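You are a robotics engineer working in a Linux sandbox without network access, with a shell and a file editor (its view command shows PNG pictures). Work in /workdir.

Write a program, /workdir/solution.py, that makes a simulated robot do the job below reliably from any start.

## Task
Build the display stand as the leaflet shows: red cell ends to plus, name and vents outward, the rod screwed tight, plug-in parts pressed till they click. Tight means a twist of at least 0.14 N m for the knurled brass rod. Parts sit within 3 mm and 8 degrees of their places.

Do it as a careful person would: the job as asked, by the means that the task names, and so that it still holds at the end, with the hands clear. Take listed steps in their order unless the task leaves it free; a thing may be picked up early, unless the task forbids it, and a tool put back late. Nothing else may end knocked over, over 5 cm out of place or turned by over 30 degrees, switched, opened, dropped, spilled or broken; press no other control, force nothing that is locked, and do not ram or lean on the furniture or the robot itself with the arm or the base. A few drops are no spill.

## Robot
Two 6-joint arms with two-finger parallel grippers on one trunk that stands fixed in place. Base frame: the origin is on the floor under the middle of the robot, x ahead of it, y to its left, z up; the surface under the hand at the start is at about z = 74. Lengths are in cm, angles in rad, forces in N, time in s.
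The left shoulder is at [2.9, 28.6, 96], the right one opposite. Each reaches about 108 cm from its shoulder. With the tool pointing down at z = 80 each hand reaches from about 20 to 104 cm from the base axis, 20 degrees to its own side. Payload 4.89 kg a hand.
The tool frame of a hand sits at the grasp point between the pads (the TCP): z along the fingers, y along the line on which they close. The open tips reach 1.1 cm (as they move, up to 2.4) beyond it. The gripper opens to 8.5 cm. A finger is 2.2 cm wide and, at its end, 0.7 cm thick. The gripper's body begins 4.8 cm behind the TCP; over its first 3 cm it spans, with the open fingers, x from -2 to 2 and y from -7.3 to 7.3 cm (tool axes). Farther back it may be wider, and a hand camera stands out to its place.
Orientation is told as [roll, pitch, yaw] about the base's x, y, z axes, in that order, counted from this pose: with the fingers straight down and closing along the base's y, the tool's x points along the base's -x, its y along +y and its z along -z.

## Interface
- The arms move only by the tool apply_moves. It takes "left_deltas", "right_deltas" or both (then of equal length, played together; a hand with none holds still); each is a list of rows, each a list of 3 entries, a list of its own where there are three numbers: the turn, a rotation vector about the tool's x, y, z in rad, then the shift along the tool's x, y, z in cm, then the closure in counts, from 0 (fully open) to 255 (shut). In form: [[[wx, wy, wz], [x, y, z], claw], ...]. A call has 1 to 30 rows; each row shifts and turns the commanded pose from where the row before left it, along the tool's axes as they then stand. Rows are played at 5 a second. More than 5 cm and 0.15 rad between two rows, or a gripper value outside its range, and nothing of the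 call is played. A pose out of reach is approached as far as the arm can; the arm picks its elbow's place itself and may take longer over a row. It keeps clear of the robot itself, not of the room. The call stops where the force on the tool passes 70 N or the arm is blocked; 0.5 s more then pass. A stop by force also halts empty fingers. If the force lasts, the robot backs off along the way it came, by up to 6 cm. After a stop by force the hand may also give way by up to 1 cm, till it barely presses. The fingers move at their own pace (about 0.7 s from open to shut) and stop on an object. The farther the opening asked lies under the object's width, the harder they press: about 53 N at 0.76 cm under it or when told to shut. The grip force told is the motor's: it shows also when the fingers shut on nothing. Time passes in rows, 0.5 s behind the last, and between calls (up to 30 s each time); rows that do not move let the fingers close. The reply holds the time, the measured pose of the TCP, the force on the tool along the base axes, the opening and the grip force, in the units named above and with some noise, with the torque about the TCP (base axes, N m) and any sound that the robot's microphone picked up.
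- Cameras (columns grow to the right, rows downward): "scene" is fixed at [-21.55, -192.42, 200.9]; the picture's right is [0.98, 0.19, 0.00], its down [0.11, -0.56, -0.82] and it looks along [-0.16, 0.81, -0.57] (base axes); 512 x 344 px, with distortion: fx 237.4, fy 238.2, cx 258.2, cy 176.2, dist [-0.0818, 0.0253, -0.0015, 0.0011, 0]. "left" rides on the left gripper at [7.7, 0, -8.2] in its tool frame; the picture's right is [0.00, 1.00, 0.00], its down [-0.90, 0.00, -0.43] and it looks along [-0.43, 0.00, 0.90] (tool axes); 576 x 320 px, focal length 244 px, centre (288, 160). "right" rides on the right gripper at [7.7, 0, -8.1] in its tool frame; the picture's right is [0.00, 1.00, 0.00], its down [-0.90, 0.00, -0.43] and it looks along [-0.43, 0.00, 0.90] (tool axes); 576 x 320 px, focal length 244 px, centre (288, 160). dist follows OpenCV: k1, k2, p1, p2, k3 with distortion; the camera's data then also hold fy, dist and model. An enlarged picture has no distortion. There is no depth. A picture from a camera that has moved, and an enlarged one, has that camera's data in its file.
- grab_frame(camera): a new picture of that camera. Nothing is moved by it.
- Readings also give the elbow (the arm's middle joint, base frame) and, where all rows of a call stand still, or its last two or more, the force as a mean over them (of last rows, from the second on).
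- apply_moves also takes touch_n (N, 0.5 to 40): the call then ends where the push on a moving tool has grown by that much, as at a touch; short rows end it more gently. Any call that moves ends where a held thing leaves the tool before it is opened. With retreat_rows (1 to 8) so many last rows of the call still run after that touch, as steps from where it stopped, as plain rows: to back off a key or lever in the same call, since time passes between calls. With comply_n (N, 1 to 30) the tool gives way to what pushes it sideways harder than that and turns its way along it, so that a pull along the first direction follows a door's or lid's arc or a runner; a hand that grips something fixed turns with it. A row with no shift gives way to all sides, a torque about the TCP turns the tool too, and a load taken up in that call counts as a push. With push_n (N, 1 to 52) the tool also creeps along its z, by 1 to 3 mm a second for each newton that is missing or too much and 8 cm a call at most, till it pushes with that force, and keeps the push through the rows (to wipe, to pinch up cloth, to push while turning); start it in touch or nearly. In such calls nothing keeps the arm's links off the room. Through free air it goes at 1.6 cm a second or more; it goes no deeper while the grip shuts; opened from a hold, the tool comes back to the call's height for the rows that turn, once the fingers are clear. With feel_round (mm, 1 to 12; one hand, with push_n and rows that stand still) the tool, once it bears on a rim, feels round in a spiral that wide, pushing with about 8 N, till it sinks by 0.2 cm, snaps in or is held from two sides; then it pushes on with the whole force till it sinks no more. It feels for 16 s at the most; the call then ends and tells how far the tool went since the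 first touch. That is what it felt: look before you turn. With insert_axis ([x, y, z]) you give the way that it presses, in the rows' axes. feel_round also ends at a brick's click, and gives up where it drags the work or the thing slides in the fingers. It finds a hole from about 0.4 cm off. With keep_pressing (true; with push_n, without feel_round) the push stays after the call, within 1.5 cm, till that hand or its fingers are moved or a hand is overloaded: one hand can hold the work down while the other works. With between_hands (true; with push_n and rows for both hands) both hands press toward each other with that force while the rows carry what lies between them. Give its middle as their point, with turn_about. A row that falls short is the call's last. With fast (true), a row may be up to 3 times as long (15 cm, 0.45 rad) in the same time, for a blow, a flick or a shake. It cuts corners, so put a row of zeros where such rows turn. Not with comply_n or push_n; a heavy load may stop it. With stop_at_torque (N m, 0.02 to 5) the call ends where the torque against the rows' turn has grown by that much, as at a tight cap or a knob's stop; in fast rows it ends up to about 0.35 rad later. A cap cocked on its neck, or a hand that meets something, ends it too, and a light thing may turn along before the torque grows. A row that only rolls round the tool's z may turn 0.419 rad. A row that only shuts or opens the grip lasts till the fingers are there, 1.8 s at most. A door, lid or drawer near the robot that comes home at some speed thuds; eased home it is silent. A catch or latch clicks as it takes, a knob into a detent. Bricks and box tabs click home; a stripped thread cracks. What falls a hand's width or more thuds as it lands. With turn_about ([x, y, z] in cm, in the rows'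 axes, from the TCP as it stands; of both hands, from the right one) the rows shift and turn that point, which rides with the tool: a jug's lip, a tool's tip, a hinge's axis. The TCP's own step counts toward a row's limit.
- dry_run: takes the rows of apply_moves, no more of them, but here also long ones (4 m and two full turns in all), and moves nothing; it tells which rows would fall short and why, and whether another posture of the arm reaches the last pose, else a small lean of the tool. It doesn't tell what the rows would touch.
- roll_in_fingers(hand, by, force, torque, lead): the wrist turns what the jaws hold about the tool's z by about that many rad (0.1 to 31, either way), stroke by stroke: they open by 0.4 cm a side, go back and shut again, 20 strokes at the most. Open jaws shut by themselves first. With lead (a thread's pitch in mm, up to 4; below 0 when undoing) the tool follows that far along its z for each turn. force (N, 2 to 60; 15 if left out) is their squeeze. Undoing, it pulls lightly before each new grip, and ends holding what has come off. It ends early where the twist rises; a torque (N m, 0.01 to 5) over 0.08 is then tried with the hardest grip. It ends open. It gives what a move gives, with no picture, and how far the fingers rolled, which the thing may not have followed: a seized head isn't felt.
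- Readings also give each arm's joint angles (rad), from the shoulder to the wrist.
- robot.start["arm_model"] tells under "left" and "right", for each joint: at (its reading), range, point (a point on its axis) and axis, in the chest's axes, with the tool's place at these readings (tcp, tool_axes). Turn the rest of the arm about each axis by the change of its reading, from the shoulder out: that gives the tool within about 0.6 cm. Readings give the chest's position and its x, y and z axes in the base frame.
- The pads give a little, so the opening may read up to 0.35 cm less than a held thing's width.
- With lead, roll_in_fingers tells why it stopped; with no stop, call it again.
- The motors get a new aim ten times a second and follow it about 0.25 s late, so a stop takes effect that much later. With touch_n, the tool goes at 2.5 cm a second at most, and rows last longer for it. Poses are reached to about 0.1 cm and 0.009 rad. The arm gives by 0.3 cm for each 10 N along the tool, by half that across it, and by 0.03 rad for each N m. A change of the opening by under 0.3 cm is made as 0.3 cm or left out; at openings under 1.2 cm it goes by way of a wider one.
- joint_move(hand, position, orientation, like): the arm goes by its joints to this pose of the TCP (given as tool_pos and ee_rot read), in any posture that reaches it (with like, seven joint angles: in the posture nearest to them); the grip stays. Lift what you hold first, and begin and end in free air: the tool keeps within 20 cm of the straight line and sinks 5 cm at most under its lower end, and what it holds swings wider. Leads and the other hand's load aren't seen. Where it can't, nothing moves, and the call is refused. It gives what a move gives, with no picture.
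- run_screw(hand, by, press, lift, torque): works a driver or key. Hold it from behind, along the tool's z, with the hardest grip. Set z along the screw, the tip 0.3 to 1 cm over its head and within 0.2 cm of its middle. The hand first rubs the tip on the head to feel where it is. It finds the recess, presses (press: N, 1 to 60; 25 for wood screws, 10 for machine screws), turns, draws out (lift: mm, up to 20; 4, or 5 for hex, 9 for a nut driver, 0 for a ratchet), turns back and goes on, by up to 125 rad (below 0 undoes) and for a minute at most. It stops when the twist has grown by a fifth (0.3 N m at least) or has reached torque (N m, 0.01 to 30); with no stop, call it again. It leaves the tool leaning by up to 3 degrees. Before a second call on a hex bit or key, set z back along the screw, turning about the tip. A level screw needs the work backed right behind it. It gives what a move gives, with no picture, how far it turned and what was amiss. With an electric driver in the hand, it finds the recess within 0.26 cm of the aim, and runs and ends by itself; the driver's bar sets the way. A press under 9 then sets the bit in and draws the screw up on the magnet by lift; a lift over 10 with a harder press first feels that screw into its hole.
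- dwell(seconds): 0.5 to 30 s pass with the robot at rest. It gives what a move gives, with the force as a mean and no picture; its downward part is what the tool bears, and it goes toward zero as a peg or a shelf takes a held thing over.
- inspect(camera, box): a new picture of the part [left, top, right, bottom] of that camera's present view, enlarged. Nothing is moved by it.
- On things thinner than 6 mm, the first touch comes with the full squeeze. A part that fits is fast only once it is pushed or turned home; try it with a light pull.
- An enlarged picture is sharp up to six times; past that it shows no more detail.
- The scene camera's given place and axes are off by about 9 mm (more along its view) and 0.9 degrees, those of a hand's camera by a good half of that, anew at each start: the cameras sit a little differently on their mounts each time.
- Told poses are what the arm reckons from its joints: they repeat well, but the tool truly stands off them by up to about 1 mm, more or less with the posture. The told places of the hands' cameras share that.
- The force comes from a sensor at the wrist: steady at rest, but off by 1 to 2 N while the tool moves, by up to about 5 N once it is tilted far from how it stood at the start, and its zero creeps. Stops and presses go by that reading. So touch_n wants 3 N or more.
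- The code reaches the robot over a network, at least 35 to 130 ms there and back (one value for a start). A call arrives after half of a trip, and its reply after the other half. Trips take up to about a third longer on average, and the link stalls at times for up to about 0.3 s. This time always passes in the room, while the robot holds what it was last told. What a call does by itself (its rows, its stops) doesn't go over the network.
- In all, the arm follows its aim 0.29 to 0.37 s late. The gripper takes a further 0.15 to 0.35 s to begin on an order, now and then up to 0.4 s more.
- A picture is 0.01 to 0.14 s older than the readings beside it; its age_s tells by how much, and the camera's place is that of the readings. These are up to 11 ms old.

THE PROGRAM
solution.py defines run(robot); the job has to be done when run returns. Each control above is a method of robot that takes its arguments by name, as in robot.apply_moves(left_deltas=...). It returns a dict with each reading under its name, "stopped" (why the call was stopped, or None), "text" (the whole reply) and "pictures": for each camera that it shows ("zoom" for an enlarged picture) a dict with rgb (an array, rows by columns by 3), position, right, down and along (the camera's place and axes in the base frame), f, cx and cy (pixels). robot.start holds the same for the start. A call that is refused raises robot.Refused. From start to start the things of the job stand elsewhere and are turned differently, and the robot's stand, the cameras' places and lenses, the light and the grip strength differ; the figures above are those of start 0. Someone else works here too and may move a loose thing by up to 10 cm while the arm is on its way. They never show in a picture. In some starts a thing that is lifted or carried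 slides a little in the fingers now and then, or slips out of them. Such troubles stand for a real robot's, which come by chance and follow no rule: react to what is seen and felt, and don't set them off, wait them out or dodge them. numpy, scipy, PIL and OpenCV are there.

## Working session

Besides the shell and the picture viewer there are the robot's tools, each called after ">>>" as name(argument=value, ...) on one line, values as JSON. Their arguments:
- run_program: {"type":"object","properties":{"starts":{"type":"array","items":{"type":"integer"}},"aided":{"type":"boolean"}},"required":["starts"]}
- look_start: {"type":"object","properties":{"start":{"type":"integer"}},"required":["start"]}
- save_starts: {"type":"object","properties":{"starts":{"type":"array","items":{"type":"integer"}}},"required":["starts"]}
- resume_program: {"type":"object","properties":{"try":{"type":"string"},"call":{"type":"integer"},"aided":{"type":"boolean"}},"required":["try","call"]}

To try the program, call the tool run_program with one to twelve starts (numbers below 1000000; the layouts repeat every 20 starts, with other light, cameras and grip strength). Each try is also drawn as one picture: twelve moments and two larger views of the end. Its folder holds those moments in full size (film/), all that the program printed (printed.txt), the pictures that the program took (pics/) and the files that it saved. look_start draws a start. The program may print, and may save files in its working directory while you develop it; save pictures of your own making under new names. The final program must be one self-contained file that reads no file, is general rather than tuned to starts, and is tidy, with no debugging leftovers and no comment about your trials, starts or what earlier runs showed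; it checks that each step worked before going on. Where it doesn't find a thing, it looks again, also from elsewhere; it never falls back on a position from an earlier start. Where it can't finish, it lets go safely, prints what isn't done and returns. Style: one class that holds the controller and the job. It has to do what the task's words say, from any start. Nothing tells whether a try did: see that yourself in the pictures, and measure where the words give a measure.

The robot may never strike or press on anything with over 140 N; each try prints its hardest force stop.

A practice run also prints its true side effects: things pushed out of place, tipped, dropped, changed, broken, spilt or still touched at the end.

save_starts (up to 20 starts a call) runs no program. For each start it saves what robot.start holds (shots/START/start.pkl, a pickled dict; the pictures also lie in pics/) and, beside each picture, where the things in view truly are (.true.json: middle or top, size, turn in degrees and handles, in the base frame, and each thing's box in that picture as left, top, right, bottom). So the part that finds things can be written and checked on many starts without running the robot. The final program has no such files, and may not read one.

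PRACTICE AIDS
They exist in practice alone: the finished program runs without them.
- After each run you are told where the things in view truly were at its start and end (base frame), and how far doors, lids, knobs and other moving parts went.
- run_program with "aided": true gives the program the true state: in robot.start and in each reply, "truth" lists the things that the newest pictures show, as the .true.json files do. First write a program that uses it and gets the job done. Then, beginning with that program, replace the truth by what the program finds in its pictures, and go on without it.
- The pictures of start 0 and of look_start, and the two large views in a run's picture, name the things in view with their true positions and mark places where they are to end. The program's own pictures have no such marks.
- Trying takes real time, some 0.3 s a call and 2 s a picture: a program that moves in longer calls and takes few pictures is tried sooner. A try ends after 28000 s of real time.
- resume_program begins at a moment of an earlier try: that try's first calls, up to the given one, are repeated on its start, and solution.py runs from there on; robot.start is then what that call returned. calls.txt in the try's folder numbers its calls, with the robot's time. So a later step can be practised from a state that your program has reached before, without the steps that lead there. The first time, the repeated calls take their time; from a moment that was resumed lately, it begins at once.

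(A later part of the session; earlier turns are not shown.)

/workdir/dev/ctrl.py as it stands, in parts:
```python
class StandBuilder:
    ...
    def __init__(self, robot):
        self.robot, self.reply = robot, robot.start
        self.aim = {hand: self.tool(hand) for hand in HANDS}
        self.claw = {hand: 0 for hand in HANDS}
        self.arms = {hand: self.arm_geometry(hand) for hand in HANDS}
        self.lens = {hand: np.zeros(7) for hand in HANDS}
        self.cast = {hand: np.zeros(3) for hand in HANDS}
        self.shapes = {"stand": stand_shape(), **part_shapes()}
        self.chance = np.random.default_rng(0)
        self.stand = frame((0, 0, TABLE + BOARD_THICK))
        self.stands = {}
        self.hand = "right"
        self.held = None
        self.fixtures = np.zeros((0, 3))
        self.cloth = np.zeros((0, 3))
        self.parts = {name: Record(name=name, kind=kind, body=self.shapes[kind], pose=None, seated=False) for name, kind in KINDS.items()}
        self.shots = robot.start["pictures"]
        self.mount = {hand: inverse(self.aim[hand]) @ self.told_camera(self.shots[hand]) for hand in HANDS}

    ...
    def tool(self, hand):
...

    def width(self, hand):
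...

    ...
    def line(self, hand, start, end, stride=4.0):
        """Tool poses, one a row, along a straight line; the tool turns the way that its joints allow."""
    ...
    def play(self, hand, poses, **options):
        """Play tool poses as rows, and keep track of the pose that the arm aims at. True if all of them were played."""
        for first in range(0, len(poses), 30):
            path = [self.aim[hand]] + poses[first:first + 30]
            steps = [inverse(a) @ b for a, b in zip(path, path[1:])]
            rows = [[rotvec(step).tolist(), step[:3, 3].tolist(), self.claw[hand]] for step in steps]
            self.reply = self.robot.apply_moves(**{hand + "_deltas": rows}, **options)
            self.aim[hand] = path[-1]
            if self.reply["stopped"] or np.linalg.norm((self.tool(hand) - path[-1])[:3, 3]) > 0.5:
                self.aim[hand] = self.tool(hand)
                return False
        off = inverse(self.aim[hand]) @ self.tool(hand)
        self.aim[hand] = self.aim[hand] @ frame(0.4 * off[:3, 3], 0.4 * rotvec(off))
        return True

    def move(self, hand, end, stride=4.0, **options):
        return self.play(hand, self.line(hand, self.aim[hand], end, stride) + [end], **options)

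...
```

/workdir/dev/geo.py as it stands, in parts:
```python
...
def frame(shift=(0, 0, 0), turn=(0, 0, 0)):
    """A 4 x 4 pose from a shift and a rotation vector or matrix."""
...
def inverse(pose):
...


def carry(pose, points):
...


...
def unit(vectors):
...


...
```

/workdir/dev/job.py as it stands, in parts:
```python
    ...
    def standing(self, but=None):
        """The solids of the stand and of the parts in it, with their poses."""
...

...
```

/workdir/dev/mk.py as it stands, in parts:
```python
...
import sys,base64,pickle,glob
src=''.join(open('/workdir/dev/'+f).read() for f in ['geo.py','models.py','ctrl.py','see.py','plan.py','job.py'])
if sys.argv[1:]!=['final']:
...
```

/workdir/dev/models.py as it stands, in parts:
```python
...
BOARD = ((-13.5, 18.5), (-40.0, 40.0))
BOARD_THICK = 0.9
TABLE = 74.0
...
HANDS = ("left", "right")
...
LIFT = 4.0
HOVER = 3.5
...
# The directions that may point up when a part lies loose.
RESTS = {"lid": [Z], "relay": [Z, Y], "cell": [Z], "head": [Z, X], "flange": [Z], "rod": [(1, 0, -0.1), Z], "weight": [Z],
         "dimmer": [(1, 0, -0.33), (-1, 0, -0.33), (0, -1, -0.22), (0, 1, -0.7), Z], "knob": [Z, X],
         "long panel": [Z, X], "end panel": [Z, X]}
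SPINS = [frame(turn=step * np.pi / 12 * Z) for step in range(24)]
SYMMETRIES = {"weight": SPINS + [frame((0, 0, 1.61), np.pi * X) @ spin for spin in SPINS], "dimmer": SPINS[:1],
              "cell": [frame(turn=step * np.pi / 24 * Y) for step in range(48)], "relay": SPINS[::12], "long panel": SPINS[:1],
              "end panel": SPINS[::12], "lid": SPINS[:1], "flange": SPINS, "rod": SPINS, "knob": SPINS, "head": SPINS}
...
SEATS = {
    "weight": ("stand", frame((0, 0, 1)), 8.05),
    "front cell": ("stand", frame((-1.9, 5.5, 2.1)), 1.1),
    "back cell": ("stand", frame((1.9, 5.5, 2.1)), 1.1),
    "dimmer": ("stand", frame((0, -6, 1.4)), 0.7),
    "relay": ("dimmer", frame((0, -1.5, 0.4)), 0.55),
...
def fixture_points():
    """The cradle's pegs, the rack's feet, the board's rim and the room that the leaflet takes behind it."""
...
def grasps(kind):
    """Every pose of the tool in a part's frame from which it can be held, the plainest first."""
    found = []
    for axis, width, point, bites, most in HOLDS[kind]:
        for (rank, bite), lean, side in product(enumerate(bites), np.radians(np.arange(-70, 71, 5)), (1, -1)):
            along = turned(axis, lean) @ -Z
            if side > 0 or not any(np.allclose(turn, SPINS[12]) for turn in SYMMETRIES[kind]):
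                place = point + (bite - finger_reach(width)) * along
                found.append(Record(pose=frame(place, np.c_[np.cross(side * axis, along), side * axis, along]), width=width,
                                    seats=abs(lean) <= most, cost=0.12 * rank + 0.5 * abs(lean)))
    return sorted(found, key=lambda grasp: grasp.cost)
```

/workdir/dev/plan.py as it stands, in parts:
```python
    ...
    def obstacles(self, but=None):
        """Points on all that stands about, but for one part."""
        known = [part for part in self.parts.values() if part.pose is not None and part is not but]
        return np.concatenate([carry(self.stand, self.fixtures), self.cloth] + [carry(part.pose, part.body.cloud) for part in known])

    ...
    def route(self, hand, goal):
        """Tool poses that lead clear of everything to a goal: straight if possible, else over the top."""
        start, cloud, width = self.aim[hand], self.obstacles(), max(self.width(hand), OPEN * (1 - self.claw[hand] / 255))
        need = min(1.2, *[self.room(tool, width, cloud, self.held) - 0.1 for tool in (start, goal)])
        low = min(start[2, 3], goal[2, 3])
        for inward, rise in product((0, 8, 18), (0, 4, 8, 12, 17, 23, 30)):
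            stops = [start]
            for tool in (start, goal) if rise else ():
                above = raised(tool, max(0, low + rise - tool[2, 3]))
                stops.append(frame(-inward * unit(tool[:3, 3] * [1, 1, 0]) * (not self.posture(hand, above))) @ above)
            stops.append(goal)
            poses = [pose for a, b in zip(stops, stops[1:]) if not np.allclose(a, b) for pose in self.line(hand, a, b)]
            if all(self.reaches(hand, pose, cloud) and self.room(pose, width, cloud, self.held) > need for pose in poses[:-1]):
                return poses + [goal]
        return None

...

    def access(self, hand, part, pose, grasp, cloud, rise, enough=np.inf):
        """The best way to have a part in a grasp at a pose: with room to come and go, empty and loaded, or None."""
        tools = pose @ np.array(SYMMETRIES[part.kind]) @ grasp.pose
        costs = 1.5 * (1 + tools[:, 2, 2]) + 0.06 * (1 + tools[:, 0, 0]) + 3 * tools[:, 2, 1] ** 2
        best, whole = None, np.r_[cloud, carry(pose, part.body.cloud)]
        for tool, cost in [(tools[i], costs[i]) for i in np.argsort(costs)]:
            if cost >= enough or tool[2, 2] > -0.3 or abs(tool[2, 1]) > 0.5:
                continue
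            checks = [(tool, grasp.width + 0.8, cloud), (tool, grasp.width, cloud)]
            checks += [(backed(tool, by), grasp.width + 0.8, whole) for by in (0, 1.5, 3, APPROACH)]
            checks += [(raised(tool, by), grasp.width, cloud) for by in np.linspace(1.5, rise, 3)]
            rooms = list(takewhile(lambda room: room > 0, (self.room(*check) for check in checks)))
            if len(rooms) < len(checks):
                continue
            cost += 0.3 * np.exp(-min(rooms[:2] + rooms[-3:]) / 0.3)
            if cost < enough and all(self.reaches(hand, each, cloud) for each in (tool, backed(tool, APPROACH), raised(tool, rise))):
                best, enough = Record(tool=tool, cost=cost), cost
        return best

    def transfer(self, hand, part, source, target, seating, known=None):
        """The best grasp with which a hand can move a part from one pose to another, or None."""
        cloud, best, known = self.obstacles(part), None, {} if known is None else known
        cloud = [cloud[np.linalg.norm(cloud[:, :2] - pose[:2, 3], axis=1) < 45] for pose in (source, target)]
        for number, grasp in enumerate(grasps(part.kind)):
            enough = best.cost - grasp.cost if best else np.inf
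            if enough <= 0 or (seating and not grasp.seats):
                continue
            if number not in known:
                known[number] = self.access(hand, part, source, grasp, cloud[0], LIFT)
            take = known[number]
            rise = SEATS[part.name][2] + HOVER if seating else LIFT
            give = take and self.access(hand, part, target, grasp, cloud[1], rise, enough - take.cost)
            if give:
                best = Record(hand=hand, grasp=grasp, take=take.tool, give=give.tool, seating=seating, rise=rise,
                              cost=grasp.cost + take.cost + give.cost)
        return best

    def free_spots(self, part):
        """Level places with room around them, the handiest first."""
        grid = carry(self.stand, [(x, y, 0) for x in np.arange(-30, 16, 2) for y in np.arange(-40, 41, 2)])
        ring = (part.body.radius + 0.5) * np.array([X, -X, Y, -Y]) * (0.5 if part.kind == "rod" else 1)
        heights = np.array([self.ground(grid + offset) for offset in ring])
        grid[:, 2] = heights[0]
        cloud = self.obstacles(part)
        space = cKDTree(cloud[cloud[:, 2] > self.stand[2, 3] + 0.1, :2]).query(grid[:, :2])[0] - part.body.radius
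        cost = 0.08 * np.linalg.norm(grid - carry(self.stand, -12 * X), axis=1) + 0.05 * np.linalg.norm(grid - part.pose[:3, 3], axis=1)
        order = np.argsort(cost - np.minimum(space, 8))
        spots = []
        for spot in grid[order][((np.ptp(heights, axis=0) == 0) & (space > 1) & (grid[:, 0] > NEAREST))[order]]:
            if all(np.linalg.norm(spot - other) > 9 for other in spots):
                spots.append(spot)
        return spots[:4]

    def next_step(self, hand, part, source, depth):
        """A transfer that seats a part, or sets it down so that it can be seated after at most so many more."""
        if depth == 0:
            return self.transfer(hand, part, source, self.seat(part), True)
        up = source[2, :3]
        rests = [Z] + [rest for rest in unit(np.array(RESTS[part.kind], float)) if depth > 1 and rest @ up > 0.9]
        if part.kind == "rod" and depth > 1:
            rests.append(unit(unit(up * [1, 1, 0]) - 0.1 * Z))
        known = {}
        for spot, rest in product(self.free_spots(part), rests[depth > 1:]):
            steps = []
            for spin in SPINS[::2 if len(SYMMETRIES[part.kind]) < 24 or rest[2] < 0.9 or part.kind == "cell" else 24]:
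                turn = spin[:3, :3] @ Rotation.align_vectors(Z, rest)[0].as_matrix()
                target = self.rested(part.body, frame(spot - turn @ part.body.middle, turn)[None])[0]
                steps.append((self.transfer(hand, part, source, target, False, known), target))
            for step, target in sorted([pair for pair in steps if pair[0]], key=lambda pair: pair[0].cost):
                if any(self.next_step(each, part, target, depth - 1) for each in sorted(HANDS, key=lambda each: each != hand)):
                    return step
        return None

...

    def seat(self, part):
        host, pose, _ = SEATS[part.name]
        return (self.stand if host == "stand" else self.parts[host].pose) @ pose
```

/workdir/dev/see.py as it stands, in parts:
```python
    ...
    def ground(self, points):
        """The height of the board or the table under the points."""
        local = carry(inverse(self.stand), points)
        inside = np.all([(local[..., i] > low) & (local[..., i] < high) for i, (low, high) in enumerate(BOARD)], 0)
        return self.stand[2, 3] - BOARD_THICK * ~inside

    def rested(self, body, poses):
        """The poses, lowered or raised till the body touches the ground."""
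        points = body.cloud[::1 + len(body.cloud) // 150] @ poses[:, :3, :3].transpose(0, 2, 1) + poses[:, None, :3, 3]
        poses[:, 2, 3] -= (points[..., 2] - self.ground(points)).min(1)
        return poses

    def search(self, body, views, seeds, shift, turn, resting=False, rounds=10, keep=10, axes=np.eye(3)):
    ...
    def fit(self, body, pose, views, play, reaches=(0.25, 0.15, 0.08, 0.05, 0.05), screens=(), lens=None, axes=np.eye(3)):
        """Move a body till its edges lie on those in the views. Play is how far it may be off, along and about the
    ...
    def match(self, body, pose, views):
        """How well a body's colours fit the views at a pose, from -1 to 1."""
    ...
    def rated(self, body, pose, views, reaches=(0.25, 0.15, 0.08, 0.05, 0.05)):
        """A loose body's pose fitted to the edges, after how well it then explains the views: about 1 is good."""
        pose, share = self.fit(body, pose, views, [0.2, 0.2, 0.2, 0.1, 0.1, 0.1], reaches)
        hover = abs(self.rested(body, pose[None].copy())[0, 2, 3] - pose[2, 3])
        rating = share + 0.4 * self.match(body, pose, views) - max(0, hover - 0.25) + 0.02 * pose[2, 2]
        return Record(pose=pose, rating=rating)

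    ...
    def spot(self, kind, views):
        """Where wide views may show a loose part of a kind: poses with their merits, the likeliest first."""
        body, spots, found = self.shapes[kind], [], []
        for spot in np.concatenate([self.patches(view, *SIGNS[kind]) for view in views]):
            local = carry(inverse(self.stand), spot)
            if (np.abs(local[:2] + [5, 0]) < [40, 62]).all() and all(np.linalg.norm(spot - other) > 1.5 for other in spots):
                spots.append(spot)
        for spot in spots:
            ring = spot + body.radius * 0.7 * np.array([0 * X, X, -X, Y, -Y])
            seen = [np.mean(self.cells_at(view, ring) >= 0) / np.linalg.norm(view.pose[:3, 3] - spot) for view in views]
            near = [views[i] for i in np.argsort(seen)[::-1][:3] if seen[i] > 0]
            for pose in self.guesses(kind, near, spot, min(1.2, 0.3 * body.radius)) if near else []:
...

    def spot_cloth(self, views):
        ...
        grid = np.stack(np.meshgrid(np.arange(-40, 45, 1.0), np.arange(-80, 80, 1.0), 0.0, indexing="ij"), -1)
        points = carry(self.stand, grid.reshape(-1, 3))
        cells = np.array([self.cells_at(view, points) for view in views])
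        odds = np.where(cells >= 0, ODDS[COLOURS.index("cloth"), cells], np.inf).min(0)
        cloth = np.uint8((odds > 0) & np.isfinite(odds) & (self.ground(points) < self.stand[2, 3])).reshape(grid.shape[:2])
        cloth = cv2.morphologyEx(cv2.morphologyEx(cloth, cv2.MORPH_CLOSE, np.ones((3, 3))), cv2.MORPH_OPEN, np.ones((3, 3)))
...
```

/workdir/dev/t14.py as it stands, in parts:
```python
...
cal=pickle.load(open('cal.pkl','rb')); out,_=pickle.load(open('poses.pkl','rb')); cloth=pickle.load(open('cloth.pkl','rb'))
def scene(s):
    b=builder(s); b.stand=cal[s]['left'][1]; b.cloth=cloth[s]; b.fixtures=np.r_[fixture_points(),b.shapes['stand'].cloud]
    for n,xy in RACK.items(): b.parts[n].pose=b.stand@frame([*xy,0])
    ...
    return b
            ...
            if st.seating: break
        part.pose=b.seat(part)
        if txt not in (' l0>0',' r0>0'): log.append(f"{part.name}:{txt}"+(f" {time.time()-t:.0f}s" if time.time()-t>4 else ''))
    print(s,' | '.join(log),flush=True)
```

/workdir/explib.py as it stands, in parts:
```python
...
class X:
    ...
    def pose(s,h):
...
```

View /workdir/pics/v.png

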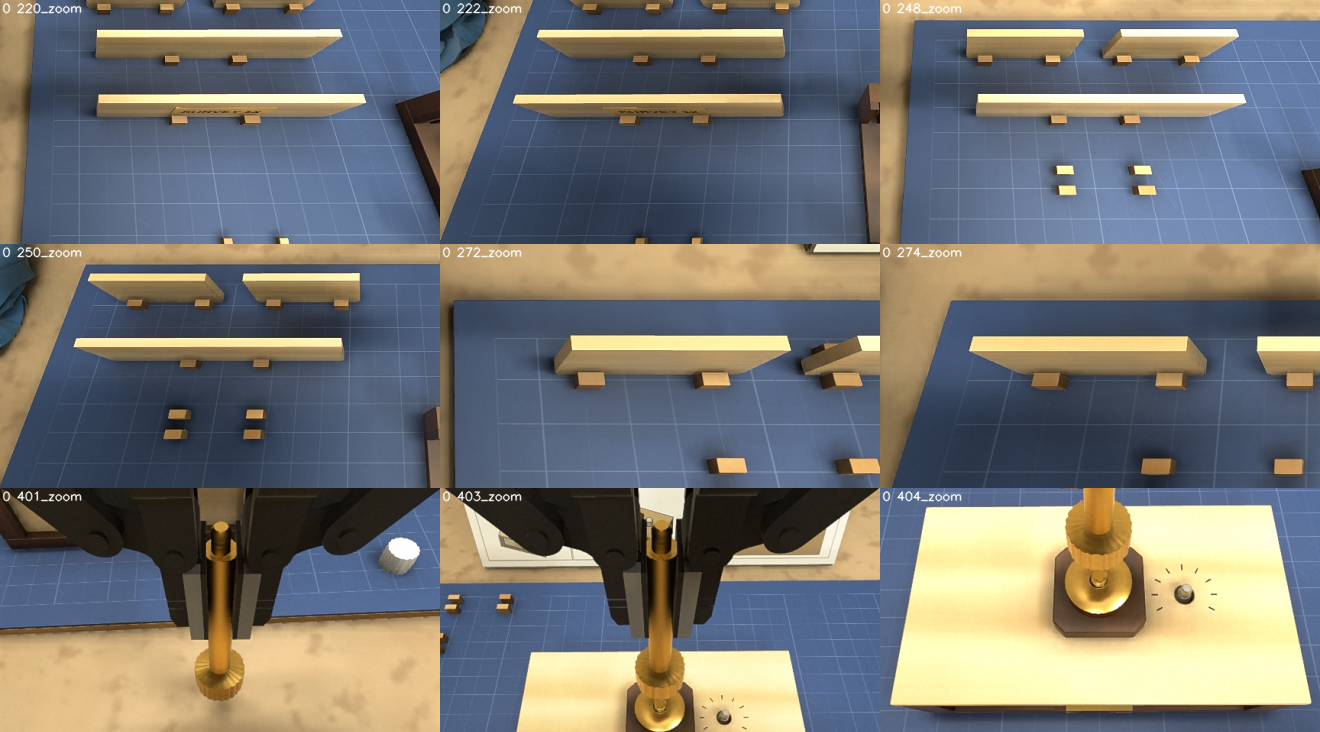

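```bash
cd /workdir/dev && mkdir -p bak && cp geo.py models.py ctrl.py see.py plan.py job.py bak/ && python3 - <<'EOF'
import re
def sub(f,a,b,n=1):
    s=open(f).read(); assert a in s,(f,a); open(f,'w').write(s.replace(a,b) if n==0 else s.replace(a,b,n))
# ---- board frame apart from the stand's
sub('ctrl.py','''        self.stand = frame((0, 0, TABLE + BOARD_THICK))
        self.stands = {}
''','''        self.board = self.stand = frame((0, 0, TABLE + BOARD_THICK))
        self.boards = {}
''')
sub('ctrl.py','''        self.fixtures = np.zeros((0, 3))
''','''        self.clicked = False
        self.fixtures = np.zeros((0, 3))
''')
sub('ctrl.py','''            self.aim[hand] = path[-1]
            if self.reply["stopped"] or np.linalg.norm((self.tool(hand) - path[-1])[:3, 3]) > 0.5:
                self.aim[hand] = self.tool(hand)
                return False
''','''            self.clicked |= "snap" in self.reply["text"]
            short = self.reply["stopped"] or np.linalg.norm((self.tool(hand) - path[-1])[:3, 3]) > 0.5
            self.aim[hand] = self.tool(hand) if short else path[-1]
            self.mind_load()
            if short:
                return False
''')
sub('ctrl.py','''    def move(self, hand, end''','''    def mind_load(self):
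        """Break off what is being done if the held part has left the fingers."""
        held = self.held
        if held and ("left the tool" in str(self.reply["stopped"]) or self.width(self.hand) < held.width - 0.45):
            held.part.pose, self.held = self.tool(self.hand) @ held.grip, None
            raise InterruptedError(f"the {held.part.name} slipped out of the fingers")

    def move(self, hand, end''')
sub('see.py','''        local = carry(inverse(self.stand), points)
        inside = np.all([(local[..., i] > low) & (local[..., i] < high) for i, (low, high) in enumerate(BOARD)], 0)
        return self.stand[2, 3] - BOARD_THICK * ~inside

    def rested(self, body, poses):
        """The poses, lowered or raised till the body touches the ground."""
        points = body.cloud[::1 + len(body.cloud) // 150] @ poses[:, :3, :3].transpose(0, 2, 1) + poses[:, None, :3, 3]
        poses[:, 2, 3] -= (points[..., 2] - self.ground(points)).min(1)
        return poses
''','''        local = carry(inverse(self.board), points)
        inside = np.all([(local[..., i] > low) & (local[..., i] < high) for i, (low, high) in enumerate(BOARD)], 0)
        return self.board[2, 3] - BOARD_THICK * ~inside

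    def map_stand(self):
        """Note how high the stand is at each place, as far as it is built."""
        self.relief = np.full((240, 240), -np.inf, np.float32)
        outlines = [carry(inverse(self.stand) @ pose, solid.corners) for solids, pose in self.standing() for solid in solids]
        for corners in sorted(outlines, key=lambda corners: corners[:, 2].max()):
            cv2.fillConvexPoly(self.relief, cv2.convexHull(np.int32(10 * corners[:, :2] + 120)), corners[:, 2].max())

    def support(self, points):
        """The height of the ground or the stand under the points."""
        cells = np.clip(np.int32(10 * carry(inverse(self.stand), points) + 120), 0, 239)
        return np.maximum(self.ground(points), self.stand[2, 3] + self.relief[cells[..., 1], cells[..., 0]])

    def rested(self, body, poses, level=None):
        """The poses, lowered or raised till the body touches what is under it."""
        points = body.cloud[::1 + len(body.cloud) // 150] @ poses[:, :3, :3].transpose(0, 2, 1) + poses[:, None, :3, 3]
        poses[:, 2, 3] -= (points[..., 2] - (level or self.support)(points)).min(1)
        return poses
''')
sub('ctrl.py','''        self.shots = robot''','''        self.map_stand()
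        self.shots = robot''')
sub('see.py','''        hover = abs(self.rested(body, pose[None].copy())[0, 2, 3] - pose[2, 3])
        rating = share + 0.4 * self.match(body, pose, views) - max(0, hover - 0.25) + 0.02 * pose[2, 2]
''','''        high, low = [self.rested(body, pose[None].copy(), level)[0, 2, 3] for level in (self.support, self.ground)]
        amiss = max(0, pose[2, 3] - high - 0.25, low - pose[2, 3] - 0.25)
        rating = share + 0.4 * self.match(body, pose, views) - amiss + 0.02 * pose[2, 2]
''')
sub('see.py','''pose, share = self.fit(body, pose, views, [0.2, 0.2, 0.2, 0.1, 0.1, 0.1], reaches)''','''pose, share = self.fit(body, pose, views, [0.2, 0.2, 0.2, 0.1, 0.1, 0.1], reaches, self.standing())''')
sub('see.py','''            local = carry(inverse(self.stand), spot)''','''            local = carry(inverse(self.board), spot)''')
sub('see.py','''        points = carry(self.stand, grid.reshape(-1, 3))''','''        points = carry(self.board, grid.reshape(-1, 3))''')
sub('see.py','''(self.ground(points) < self.stand[2, 3])''','''(self.ground(points) < self.board[2, 3])''')
sub('plan.py','''        return np.concatenate([carry(self.stand, self.fixtures), self.cloth] + [carry(part.pose, part.body.cloud) for part in known])''',
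'''        clouds = [carry(self.board, self.fixtures), carry(self.stand, self.shapes["stand"].cloud), self.cloth]
        return np.concatenate(clouds + [carry(part.pose, part.body.cloud) for part in known])''')
sub('plan.py','''            poses = [pose for a, b in zip(stops, stops[1:]) if not np.allclose(a, b) for pose in self.line(hand, a, b)]''',
'''            legs = [self.line(hand, a, b, 2.5 if self.held else 4.0) for a, b in zip(stops, stops[1:]) if not np.allclose(a, b)]
            poses = [pose for leg in legs for pose in leg]''')
sub('plan.py','''grid = carry(self.stand, [(x, y''','''grid = carry(self.board, [(x, y''')
s=open('plan.py').read()
a=s.index('    def transfer('); b=s.index('    def free_spots'); c=s.index('    def next_step'); d=s.index('    def seat(')
s=s[:a]+'''    def reacher(self, hand, part, pose, rise):
        """A function that tells, and remembers, the access to a part at a pose for the number of a grasp."""
        cloud = self.obstacles(part)
        cloud = cloud[np.linalg.norm(cloud[:, :2] - pose[:2, 3], axis=1) < 45]
        return lru_cache(None)(lambda number: self.access(hand, part, pose, grasps(part.kind)[number], cloud, rise))

    @staticmethod
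    def transfer(hand, part, source, target, seating):
        """The best grasp that has access at both ends of a move, or None."""
        best = None
        for number, grasp in enumerate(grasps(part.kind)):
            if best and grasp.cost > best.cost:
                break
            if (grasp.seats or not seating) and source(number) and target(number):
                take, give = source(number), target(number)
                if not best or grasp.cost + take.cost + give.cost < best.cost:
                    best = Record(hand=hand, grasp=grasp, take=take.tool, give=give.tool, seating=seating,
                                  cost=grasp.cost + take.cost + give.cost)
        return best

'''+s[b:c]+'''    def next_step(self, hand, part, pose, depth, seats):
        """A transfer that seats a part, or sets it down so that it can be seated after at most so many more."""
        source = self.reacher(hand, part, pose, LIFT)
        if depth == 0:
            return self.transfer(hand, part, source, seats[hand], True)
        ups = (pose @ np.array(SYMMETRIES[part.kind]))[:, 2, :3]
        rests = sorted(unit(np.array(RESTS[part.kind][1:], float).reshape(-1, 3)), key=lambda rest: -(ups @ rest).max())
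        for spot, rest in product(self.free_spots(part), [Z] if depth == 1 else rests[:2]):
            steps = []
            for spin in SPINS[::24 if part.kind in ROUND and rest[2] > 0.9 else 2]:
                turn = spin[:3, :3] @ Rotation.align_vectors(Z, rest)[0].as_matrix()
                target = self.rested(part.body, frame(spot - turn @ part.body.middle, turn)[None])[0]
                steps.append((self.transfer(hand, part, source, self.reacher(hand, part, target, LIFT), False), target))
            for step, target in sorted([pair for pair in steps if pair[0]], key=lambda pair: pair[0].cost)[:6]:
                if any(self.next_step(each, part, target, depth - 1, seats) for each in sorted(HANDS, key=lambda each: each != hand)):
                    return step
        return None

    def plan(self, part):
        """The first transfer on the shortest way to a part's seat, or None."""
        seats = {hand: self.reacher(hand, part, self.seat(part), SEATS[part.name][2] + HOVER) for hand in HANDS}
        if not any(seats[hand](number) for number, grasp in enumerate(grasps(part.kind)) if grasp.seats for hand in HANDS):
            return None
        steps = (self.next_step(hand, part, part.pose, depth, seats)
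                 for depth, hand in product(range(3), sorted(HANDS, key=lambda each: each != self.hand)))
        return next(filter(None, steps), None)

'''+s[d:]
s=s.replace("def access(self, hand, part, pose, grasp, cloud, rise, enough=np.inf):","def access(self, hand, part, pose, grasp, cloud, rise):")
s=s.replace("        best, whole = None, np.r_[cloud, carry(pose, part.body.cloud)]\n        for tool, cost in [(tools[i], costs[i]) for i in np.argsort(costs)]:\n            if cost >= enough or tool[2, 2] > -0.3 or abs(tool[2, 1]) > 0.5:\n                continue\n",
"        usable = (tools[:, 2, 2] < -0.3) & (np.abs(tools[:, 2, 1]) < 0.5)\n        best, enough, whole = None, np.inf, np.r_[cloud, carry(pose, part.body.cloud)]\n        for tool, cost in [(tools[i], costs[i]) for i in np.argsort(costs) if usable[i]]:\n            if cost >= enough:\n                break\n")
open('plan.py','w').write(s)
sub('models.py','''RESTS = {"lid": [Z], "relay": [Z, Y], "cell": [Z], "head": [Z, X], "flange": [Z], "rod": [(1, 0, -0.1), Z], "weight": [Z],
         "dimmer": [(1, 0, -0.33), (-1, 0, -0.33), (0, -1, -0.22), (0, 1, -0.7), Z], "knob": [Z, X],
         "long panel": [Z, X], "end panel": [Z, X]}
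''','''RESTS = {"lid": [Z], "relay": [Z, X, Y], "cell": [Z], "head": [Z, X, -Z], "flange": [Z, X], "rod": [Z, (1, 0, -0.1)], "weight": [Z, X],
         "dimmer": [Z, (1, 0, -0.33), (-1, 0, -0.33), (0, -1, -0.22), (0, 1, -0.7)], "knob": [Z, X],
         "long panel": [Z, X], "end panel": [Z, X]}
ROUND = ("weight", "flange", "rod", "knob", "head")
''')
sub('models.py','np.radians(np.arange(-70, 71, 5))','np.radians(np.r_[-180:-70:10, -70:71:5, 80:180:10])')
sub('t14.py',"b.stand=cal[s]['left'][1]; b.cloth=cloth[s]; b.fixtures=np.r_[fixture_points(),b.shapes['stand'].cloud]","b.board=b.stand=cal[s]['left'][1]; b.cloth=cloth[s]; b.fixtures=fixture_points(); b.map_stand()")
sub('t14.py',"part.pose=b.seat(part)\n","part.pose=b.seat(part); part.seated=True; b.map_stand()\n")
EOF
export OMP_NUM_THREADS=1 OPENBLAS_NUM_THREADS=1; (timeout 550 python3 t14.py 3 7 8 0 1 2 4 5 6 9 > a.out 2>&1 &) ; timeout 550 python3 t14.py 11 13 18 12 14 15 16 17 19 > b.out 2>&1; sleep 20; cat a.out b.out | sed 's/| name panel: l5>5 | vent panel: l5>5//'
```

```text
3 weight: r25>25 9s | front cell: l2>0 | back cell: l3>0 | dimmer: r38>70 l0>0 | relay: l0>0 l45>45 l0>0 14s  | flange: r1>0 7s | knob: r2>0 5s | head: r1>0
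7 weight: l25>25c1.0 9s | back cell: l3>0 | dimmer: r28>18 l53>55 r0>0 5s | relay: l0>0 l45>45 l0>0 11s  | rod: r46>50 r0>0 | knob: r1>0 6s | head: r1>0
8 weight: r25>25c1.0 9s | front cell: l3>0 | back cell: l4>5 | dimmer: l25>18 l43>65 l0>0 | relay: l10>10 l45>45 l0>0 8s  | rod: r51>45 r0>0 | knob: r2>0 4s | head: r1>0
0 weight: r25>25c1.1 10s | front cell: l2>0 | back cell: l2>0 | dimmer: l48>70 l0>0 | relay: l10>10  | rod: r46>50 r0>0 | knob: r1>0 5s | head: r1>0
1 weight: r8>25 7s | back cell: l3>0 | dimmer: l58>50 l0>0 | relay: l4>5  | rod: r51>45 r0>0 | knob: r4>5 5s | head: r1>0
2 weight: r25>25c1.0 9s | front cell: l2>0 | back cell: l3>0 | dimmer: l19>18 l38>70 l0>0 4s | relay: l15>15  | flange: r1>0 7s | knob: r3>0 4s
4 weight: l25>25c1.0 9s | front cell: l3>0 | back cell: l2>0 | dimmer: l48>45 l0>0  | rod: r20>70 r0>0 | knob: r34>5
5 weight: l25>25c1.1 8s | front cell: l4>0 | back cell: l3>0 | dimmer: l43>65 l0>0 | relay: l5>5  | rod: r50>45 r0>0 | knob: r1>0 4s
6 weight: r25>25c1.0 8s | front cell: l5>0 | back cell: l2>0 | dimmer: l48>60 l0>0  | rod: r46>50 r0>0 | knob: r2>0 4s | head: r1>0
11 weight: r25>25c1.1 10s | front cell: l3>0 | back cell: l2>0 | dimmer: l43>65 l0>0 | relay: l0>0 l45>45 l0>0 8s  | flange: r1>0 6s | rod: r45>50 r0>0 | knob: r2>0 4s | head: r1>0
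13 weight: l25>25c1.0 9s | front cell: l1>0 | back cell: l3>0 | dimmer: r25>18 l43>65 l0>0 | relay: l11>10  | rod: r49>55 r0>0 | knob: r2>0 5s
18 weight: l25>25c1.0 9s | front cell: l1>0 | back cell: l2>0 | dimmer: l23>18 r43>65 l10>10  | rod: r36>65 r0>0 | knob: r1>0 5s | head: r1>0
12 weight: l25>25c1.0 11s | front cell: l1>0 | back cell: l1>0 | dimmer: l43>65 l0>0 | relay: l5>5  | flange: r1>0 8s | rod: r41>55 r0>0 | knob: r2>0 5s | head: r1>0
14 weight: l25>25c1.0 10s | front cell: l3>0 | back cell: l2>0 | dimmer: l48>45 l0>0  | flange: r1>0 9s | rod: r54>35 r0>0 | knob: r1>0 5s
15 weight: l25>25c1.0 11s | front cell: l4>0 | back cell: l1>0 | dimmer: l58>50 l0>0 | relay: l5>5  | flange: r1>0 7s | rod: r41>55 r0>0 | knob: r25>5
16 weight: l25>25c1.0 10s | front cell: l4>1 | back cell: l5>5 | dimmer: l53>55 l0>1 | relay: l6>5 r0>1 6s  | left panel: l1>1 | right panel: l1>1 | lid: r0>1 | flange: r0>1 6s | rod: r46>50 r0>1 | knob: r1>1 5s | head: r0>1
17 weight: l25>25c1.0 9s | back cell: l3>0 | dimmer: l44>65 l0>0 | relay: l1>0  | rod: r23>65 r0>0 | knob: r1>0 5s
19 weight: l25>25c1.0 8s | front cell: l4>0 | back cell: l1>0 | dimmer: l58>50 l10>10 | relay: l0>0 r0>0 11s | name panel: l5>5 | vent panel: l10>10 | right panel: l20>20 | rod: r58>45 r0>0 | knob: r1>0 4s
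```

```bash
cd /workdir/dev && tail -n 2 a.out && diff <(cat bak/job.py) job.py | head -5; grep -n "def " plan.py; grep -n "mind_load\|clicked\|map_stand" *.py | cut -c1-120
```

```text
6 weight: r25>25c1.0 8s | front cell: l5>0 | back cell: l2>0 | dimmer: l48>60 l0>0 | name panel: l5>5 | vent panel: l5>5 | rod: r46>50 r0>0 | knob: r2>0 4s | head: r1>0
9 weight: l25>25c1.0 9s | front cell: l9>0 | back cell: l2>0 | dimmer: l9>18 l38>70 l0>0 | relay: l0>0 l5>5 6s | name panel: l5>5 | vent panel: l5>5 | right panel: l10>10 | rod: r46>50 r0>0 | knob: r33>5 | head: r1>0
4:    def obstacles(self, but=None):
10:    def room(self, tool, width, cloud, load=None):
29:    def reaches(self, hand, tool, cloud):
38:    def route(self, hand, goal):
55:    def vantage(self, hand, points, eye, attitudes=ATTITUDES):
68:    def access(self, hand, part, pose, grasp, cloud, rise):
88:    def reacher(self, hand, part, pose, rise):
95:    def transfer(hand, part, source, target, seating):
108:    def free_spots(self, part):
124:    def next_step(self, hand, part, pose, depth, seats):
142:    def plan(self, part):
151:    def seat(self, part):
_all.py:492:        self.clicked = False
_all.py:496:        self.map_stand()
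_all.py:583:            self.clicked |= "snap" in self.reply["text"]
_all.py:586:            self.mind_load()
_all.py:593:    def mind_load(self):
_all.py:680:    def map_stand(self):
_all.py:1292:        """Push straight down with a force. True if something clicked."""
ctrl.py:19:        self.clicked = False
ctrl.py:23:        self.map_stand()
ctrl.py:110:            self.clicked |= "snap" in self.reply["text"]
ctrl.py:113:            self.mind_load()
ctrl.py:120:    def mind_load(self):
job.py:250:        """Push straight down with a force. True if something clicked."""
see.py:10:    def map_stand(self):
t14.py:4:    b=builder(s); b.board=b.stand=cal[s]['left'][1]; b.cloth=cloth[s]; b.fixtures=fixture_points(); b.map_stand
t14.py:21:        part.pose=b.seat(part); part.seated=True; b.map_stand()
```

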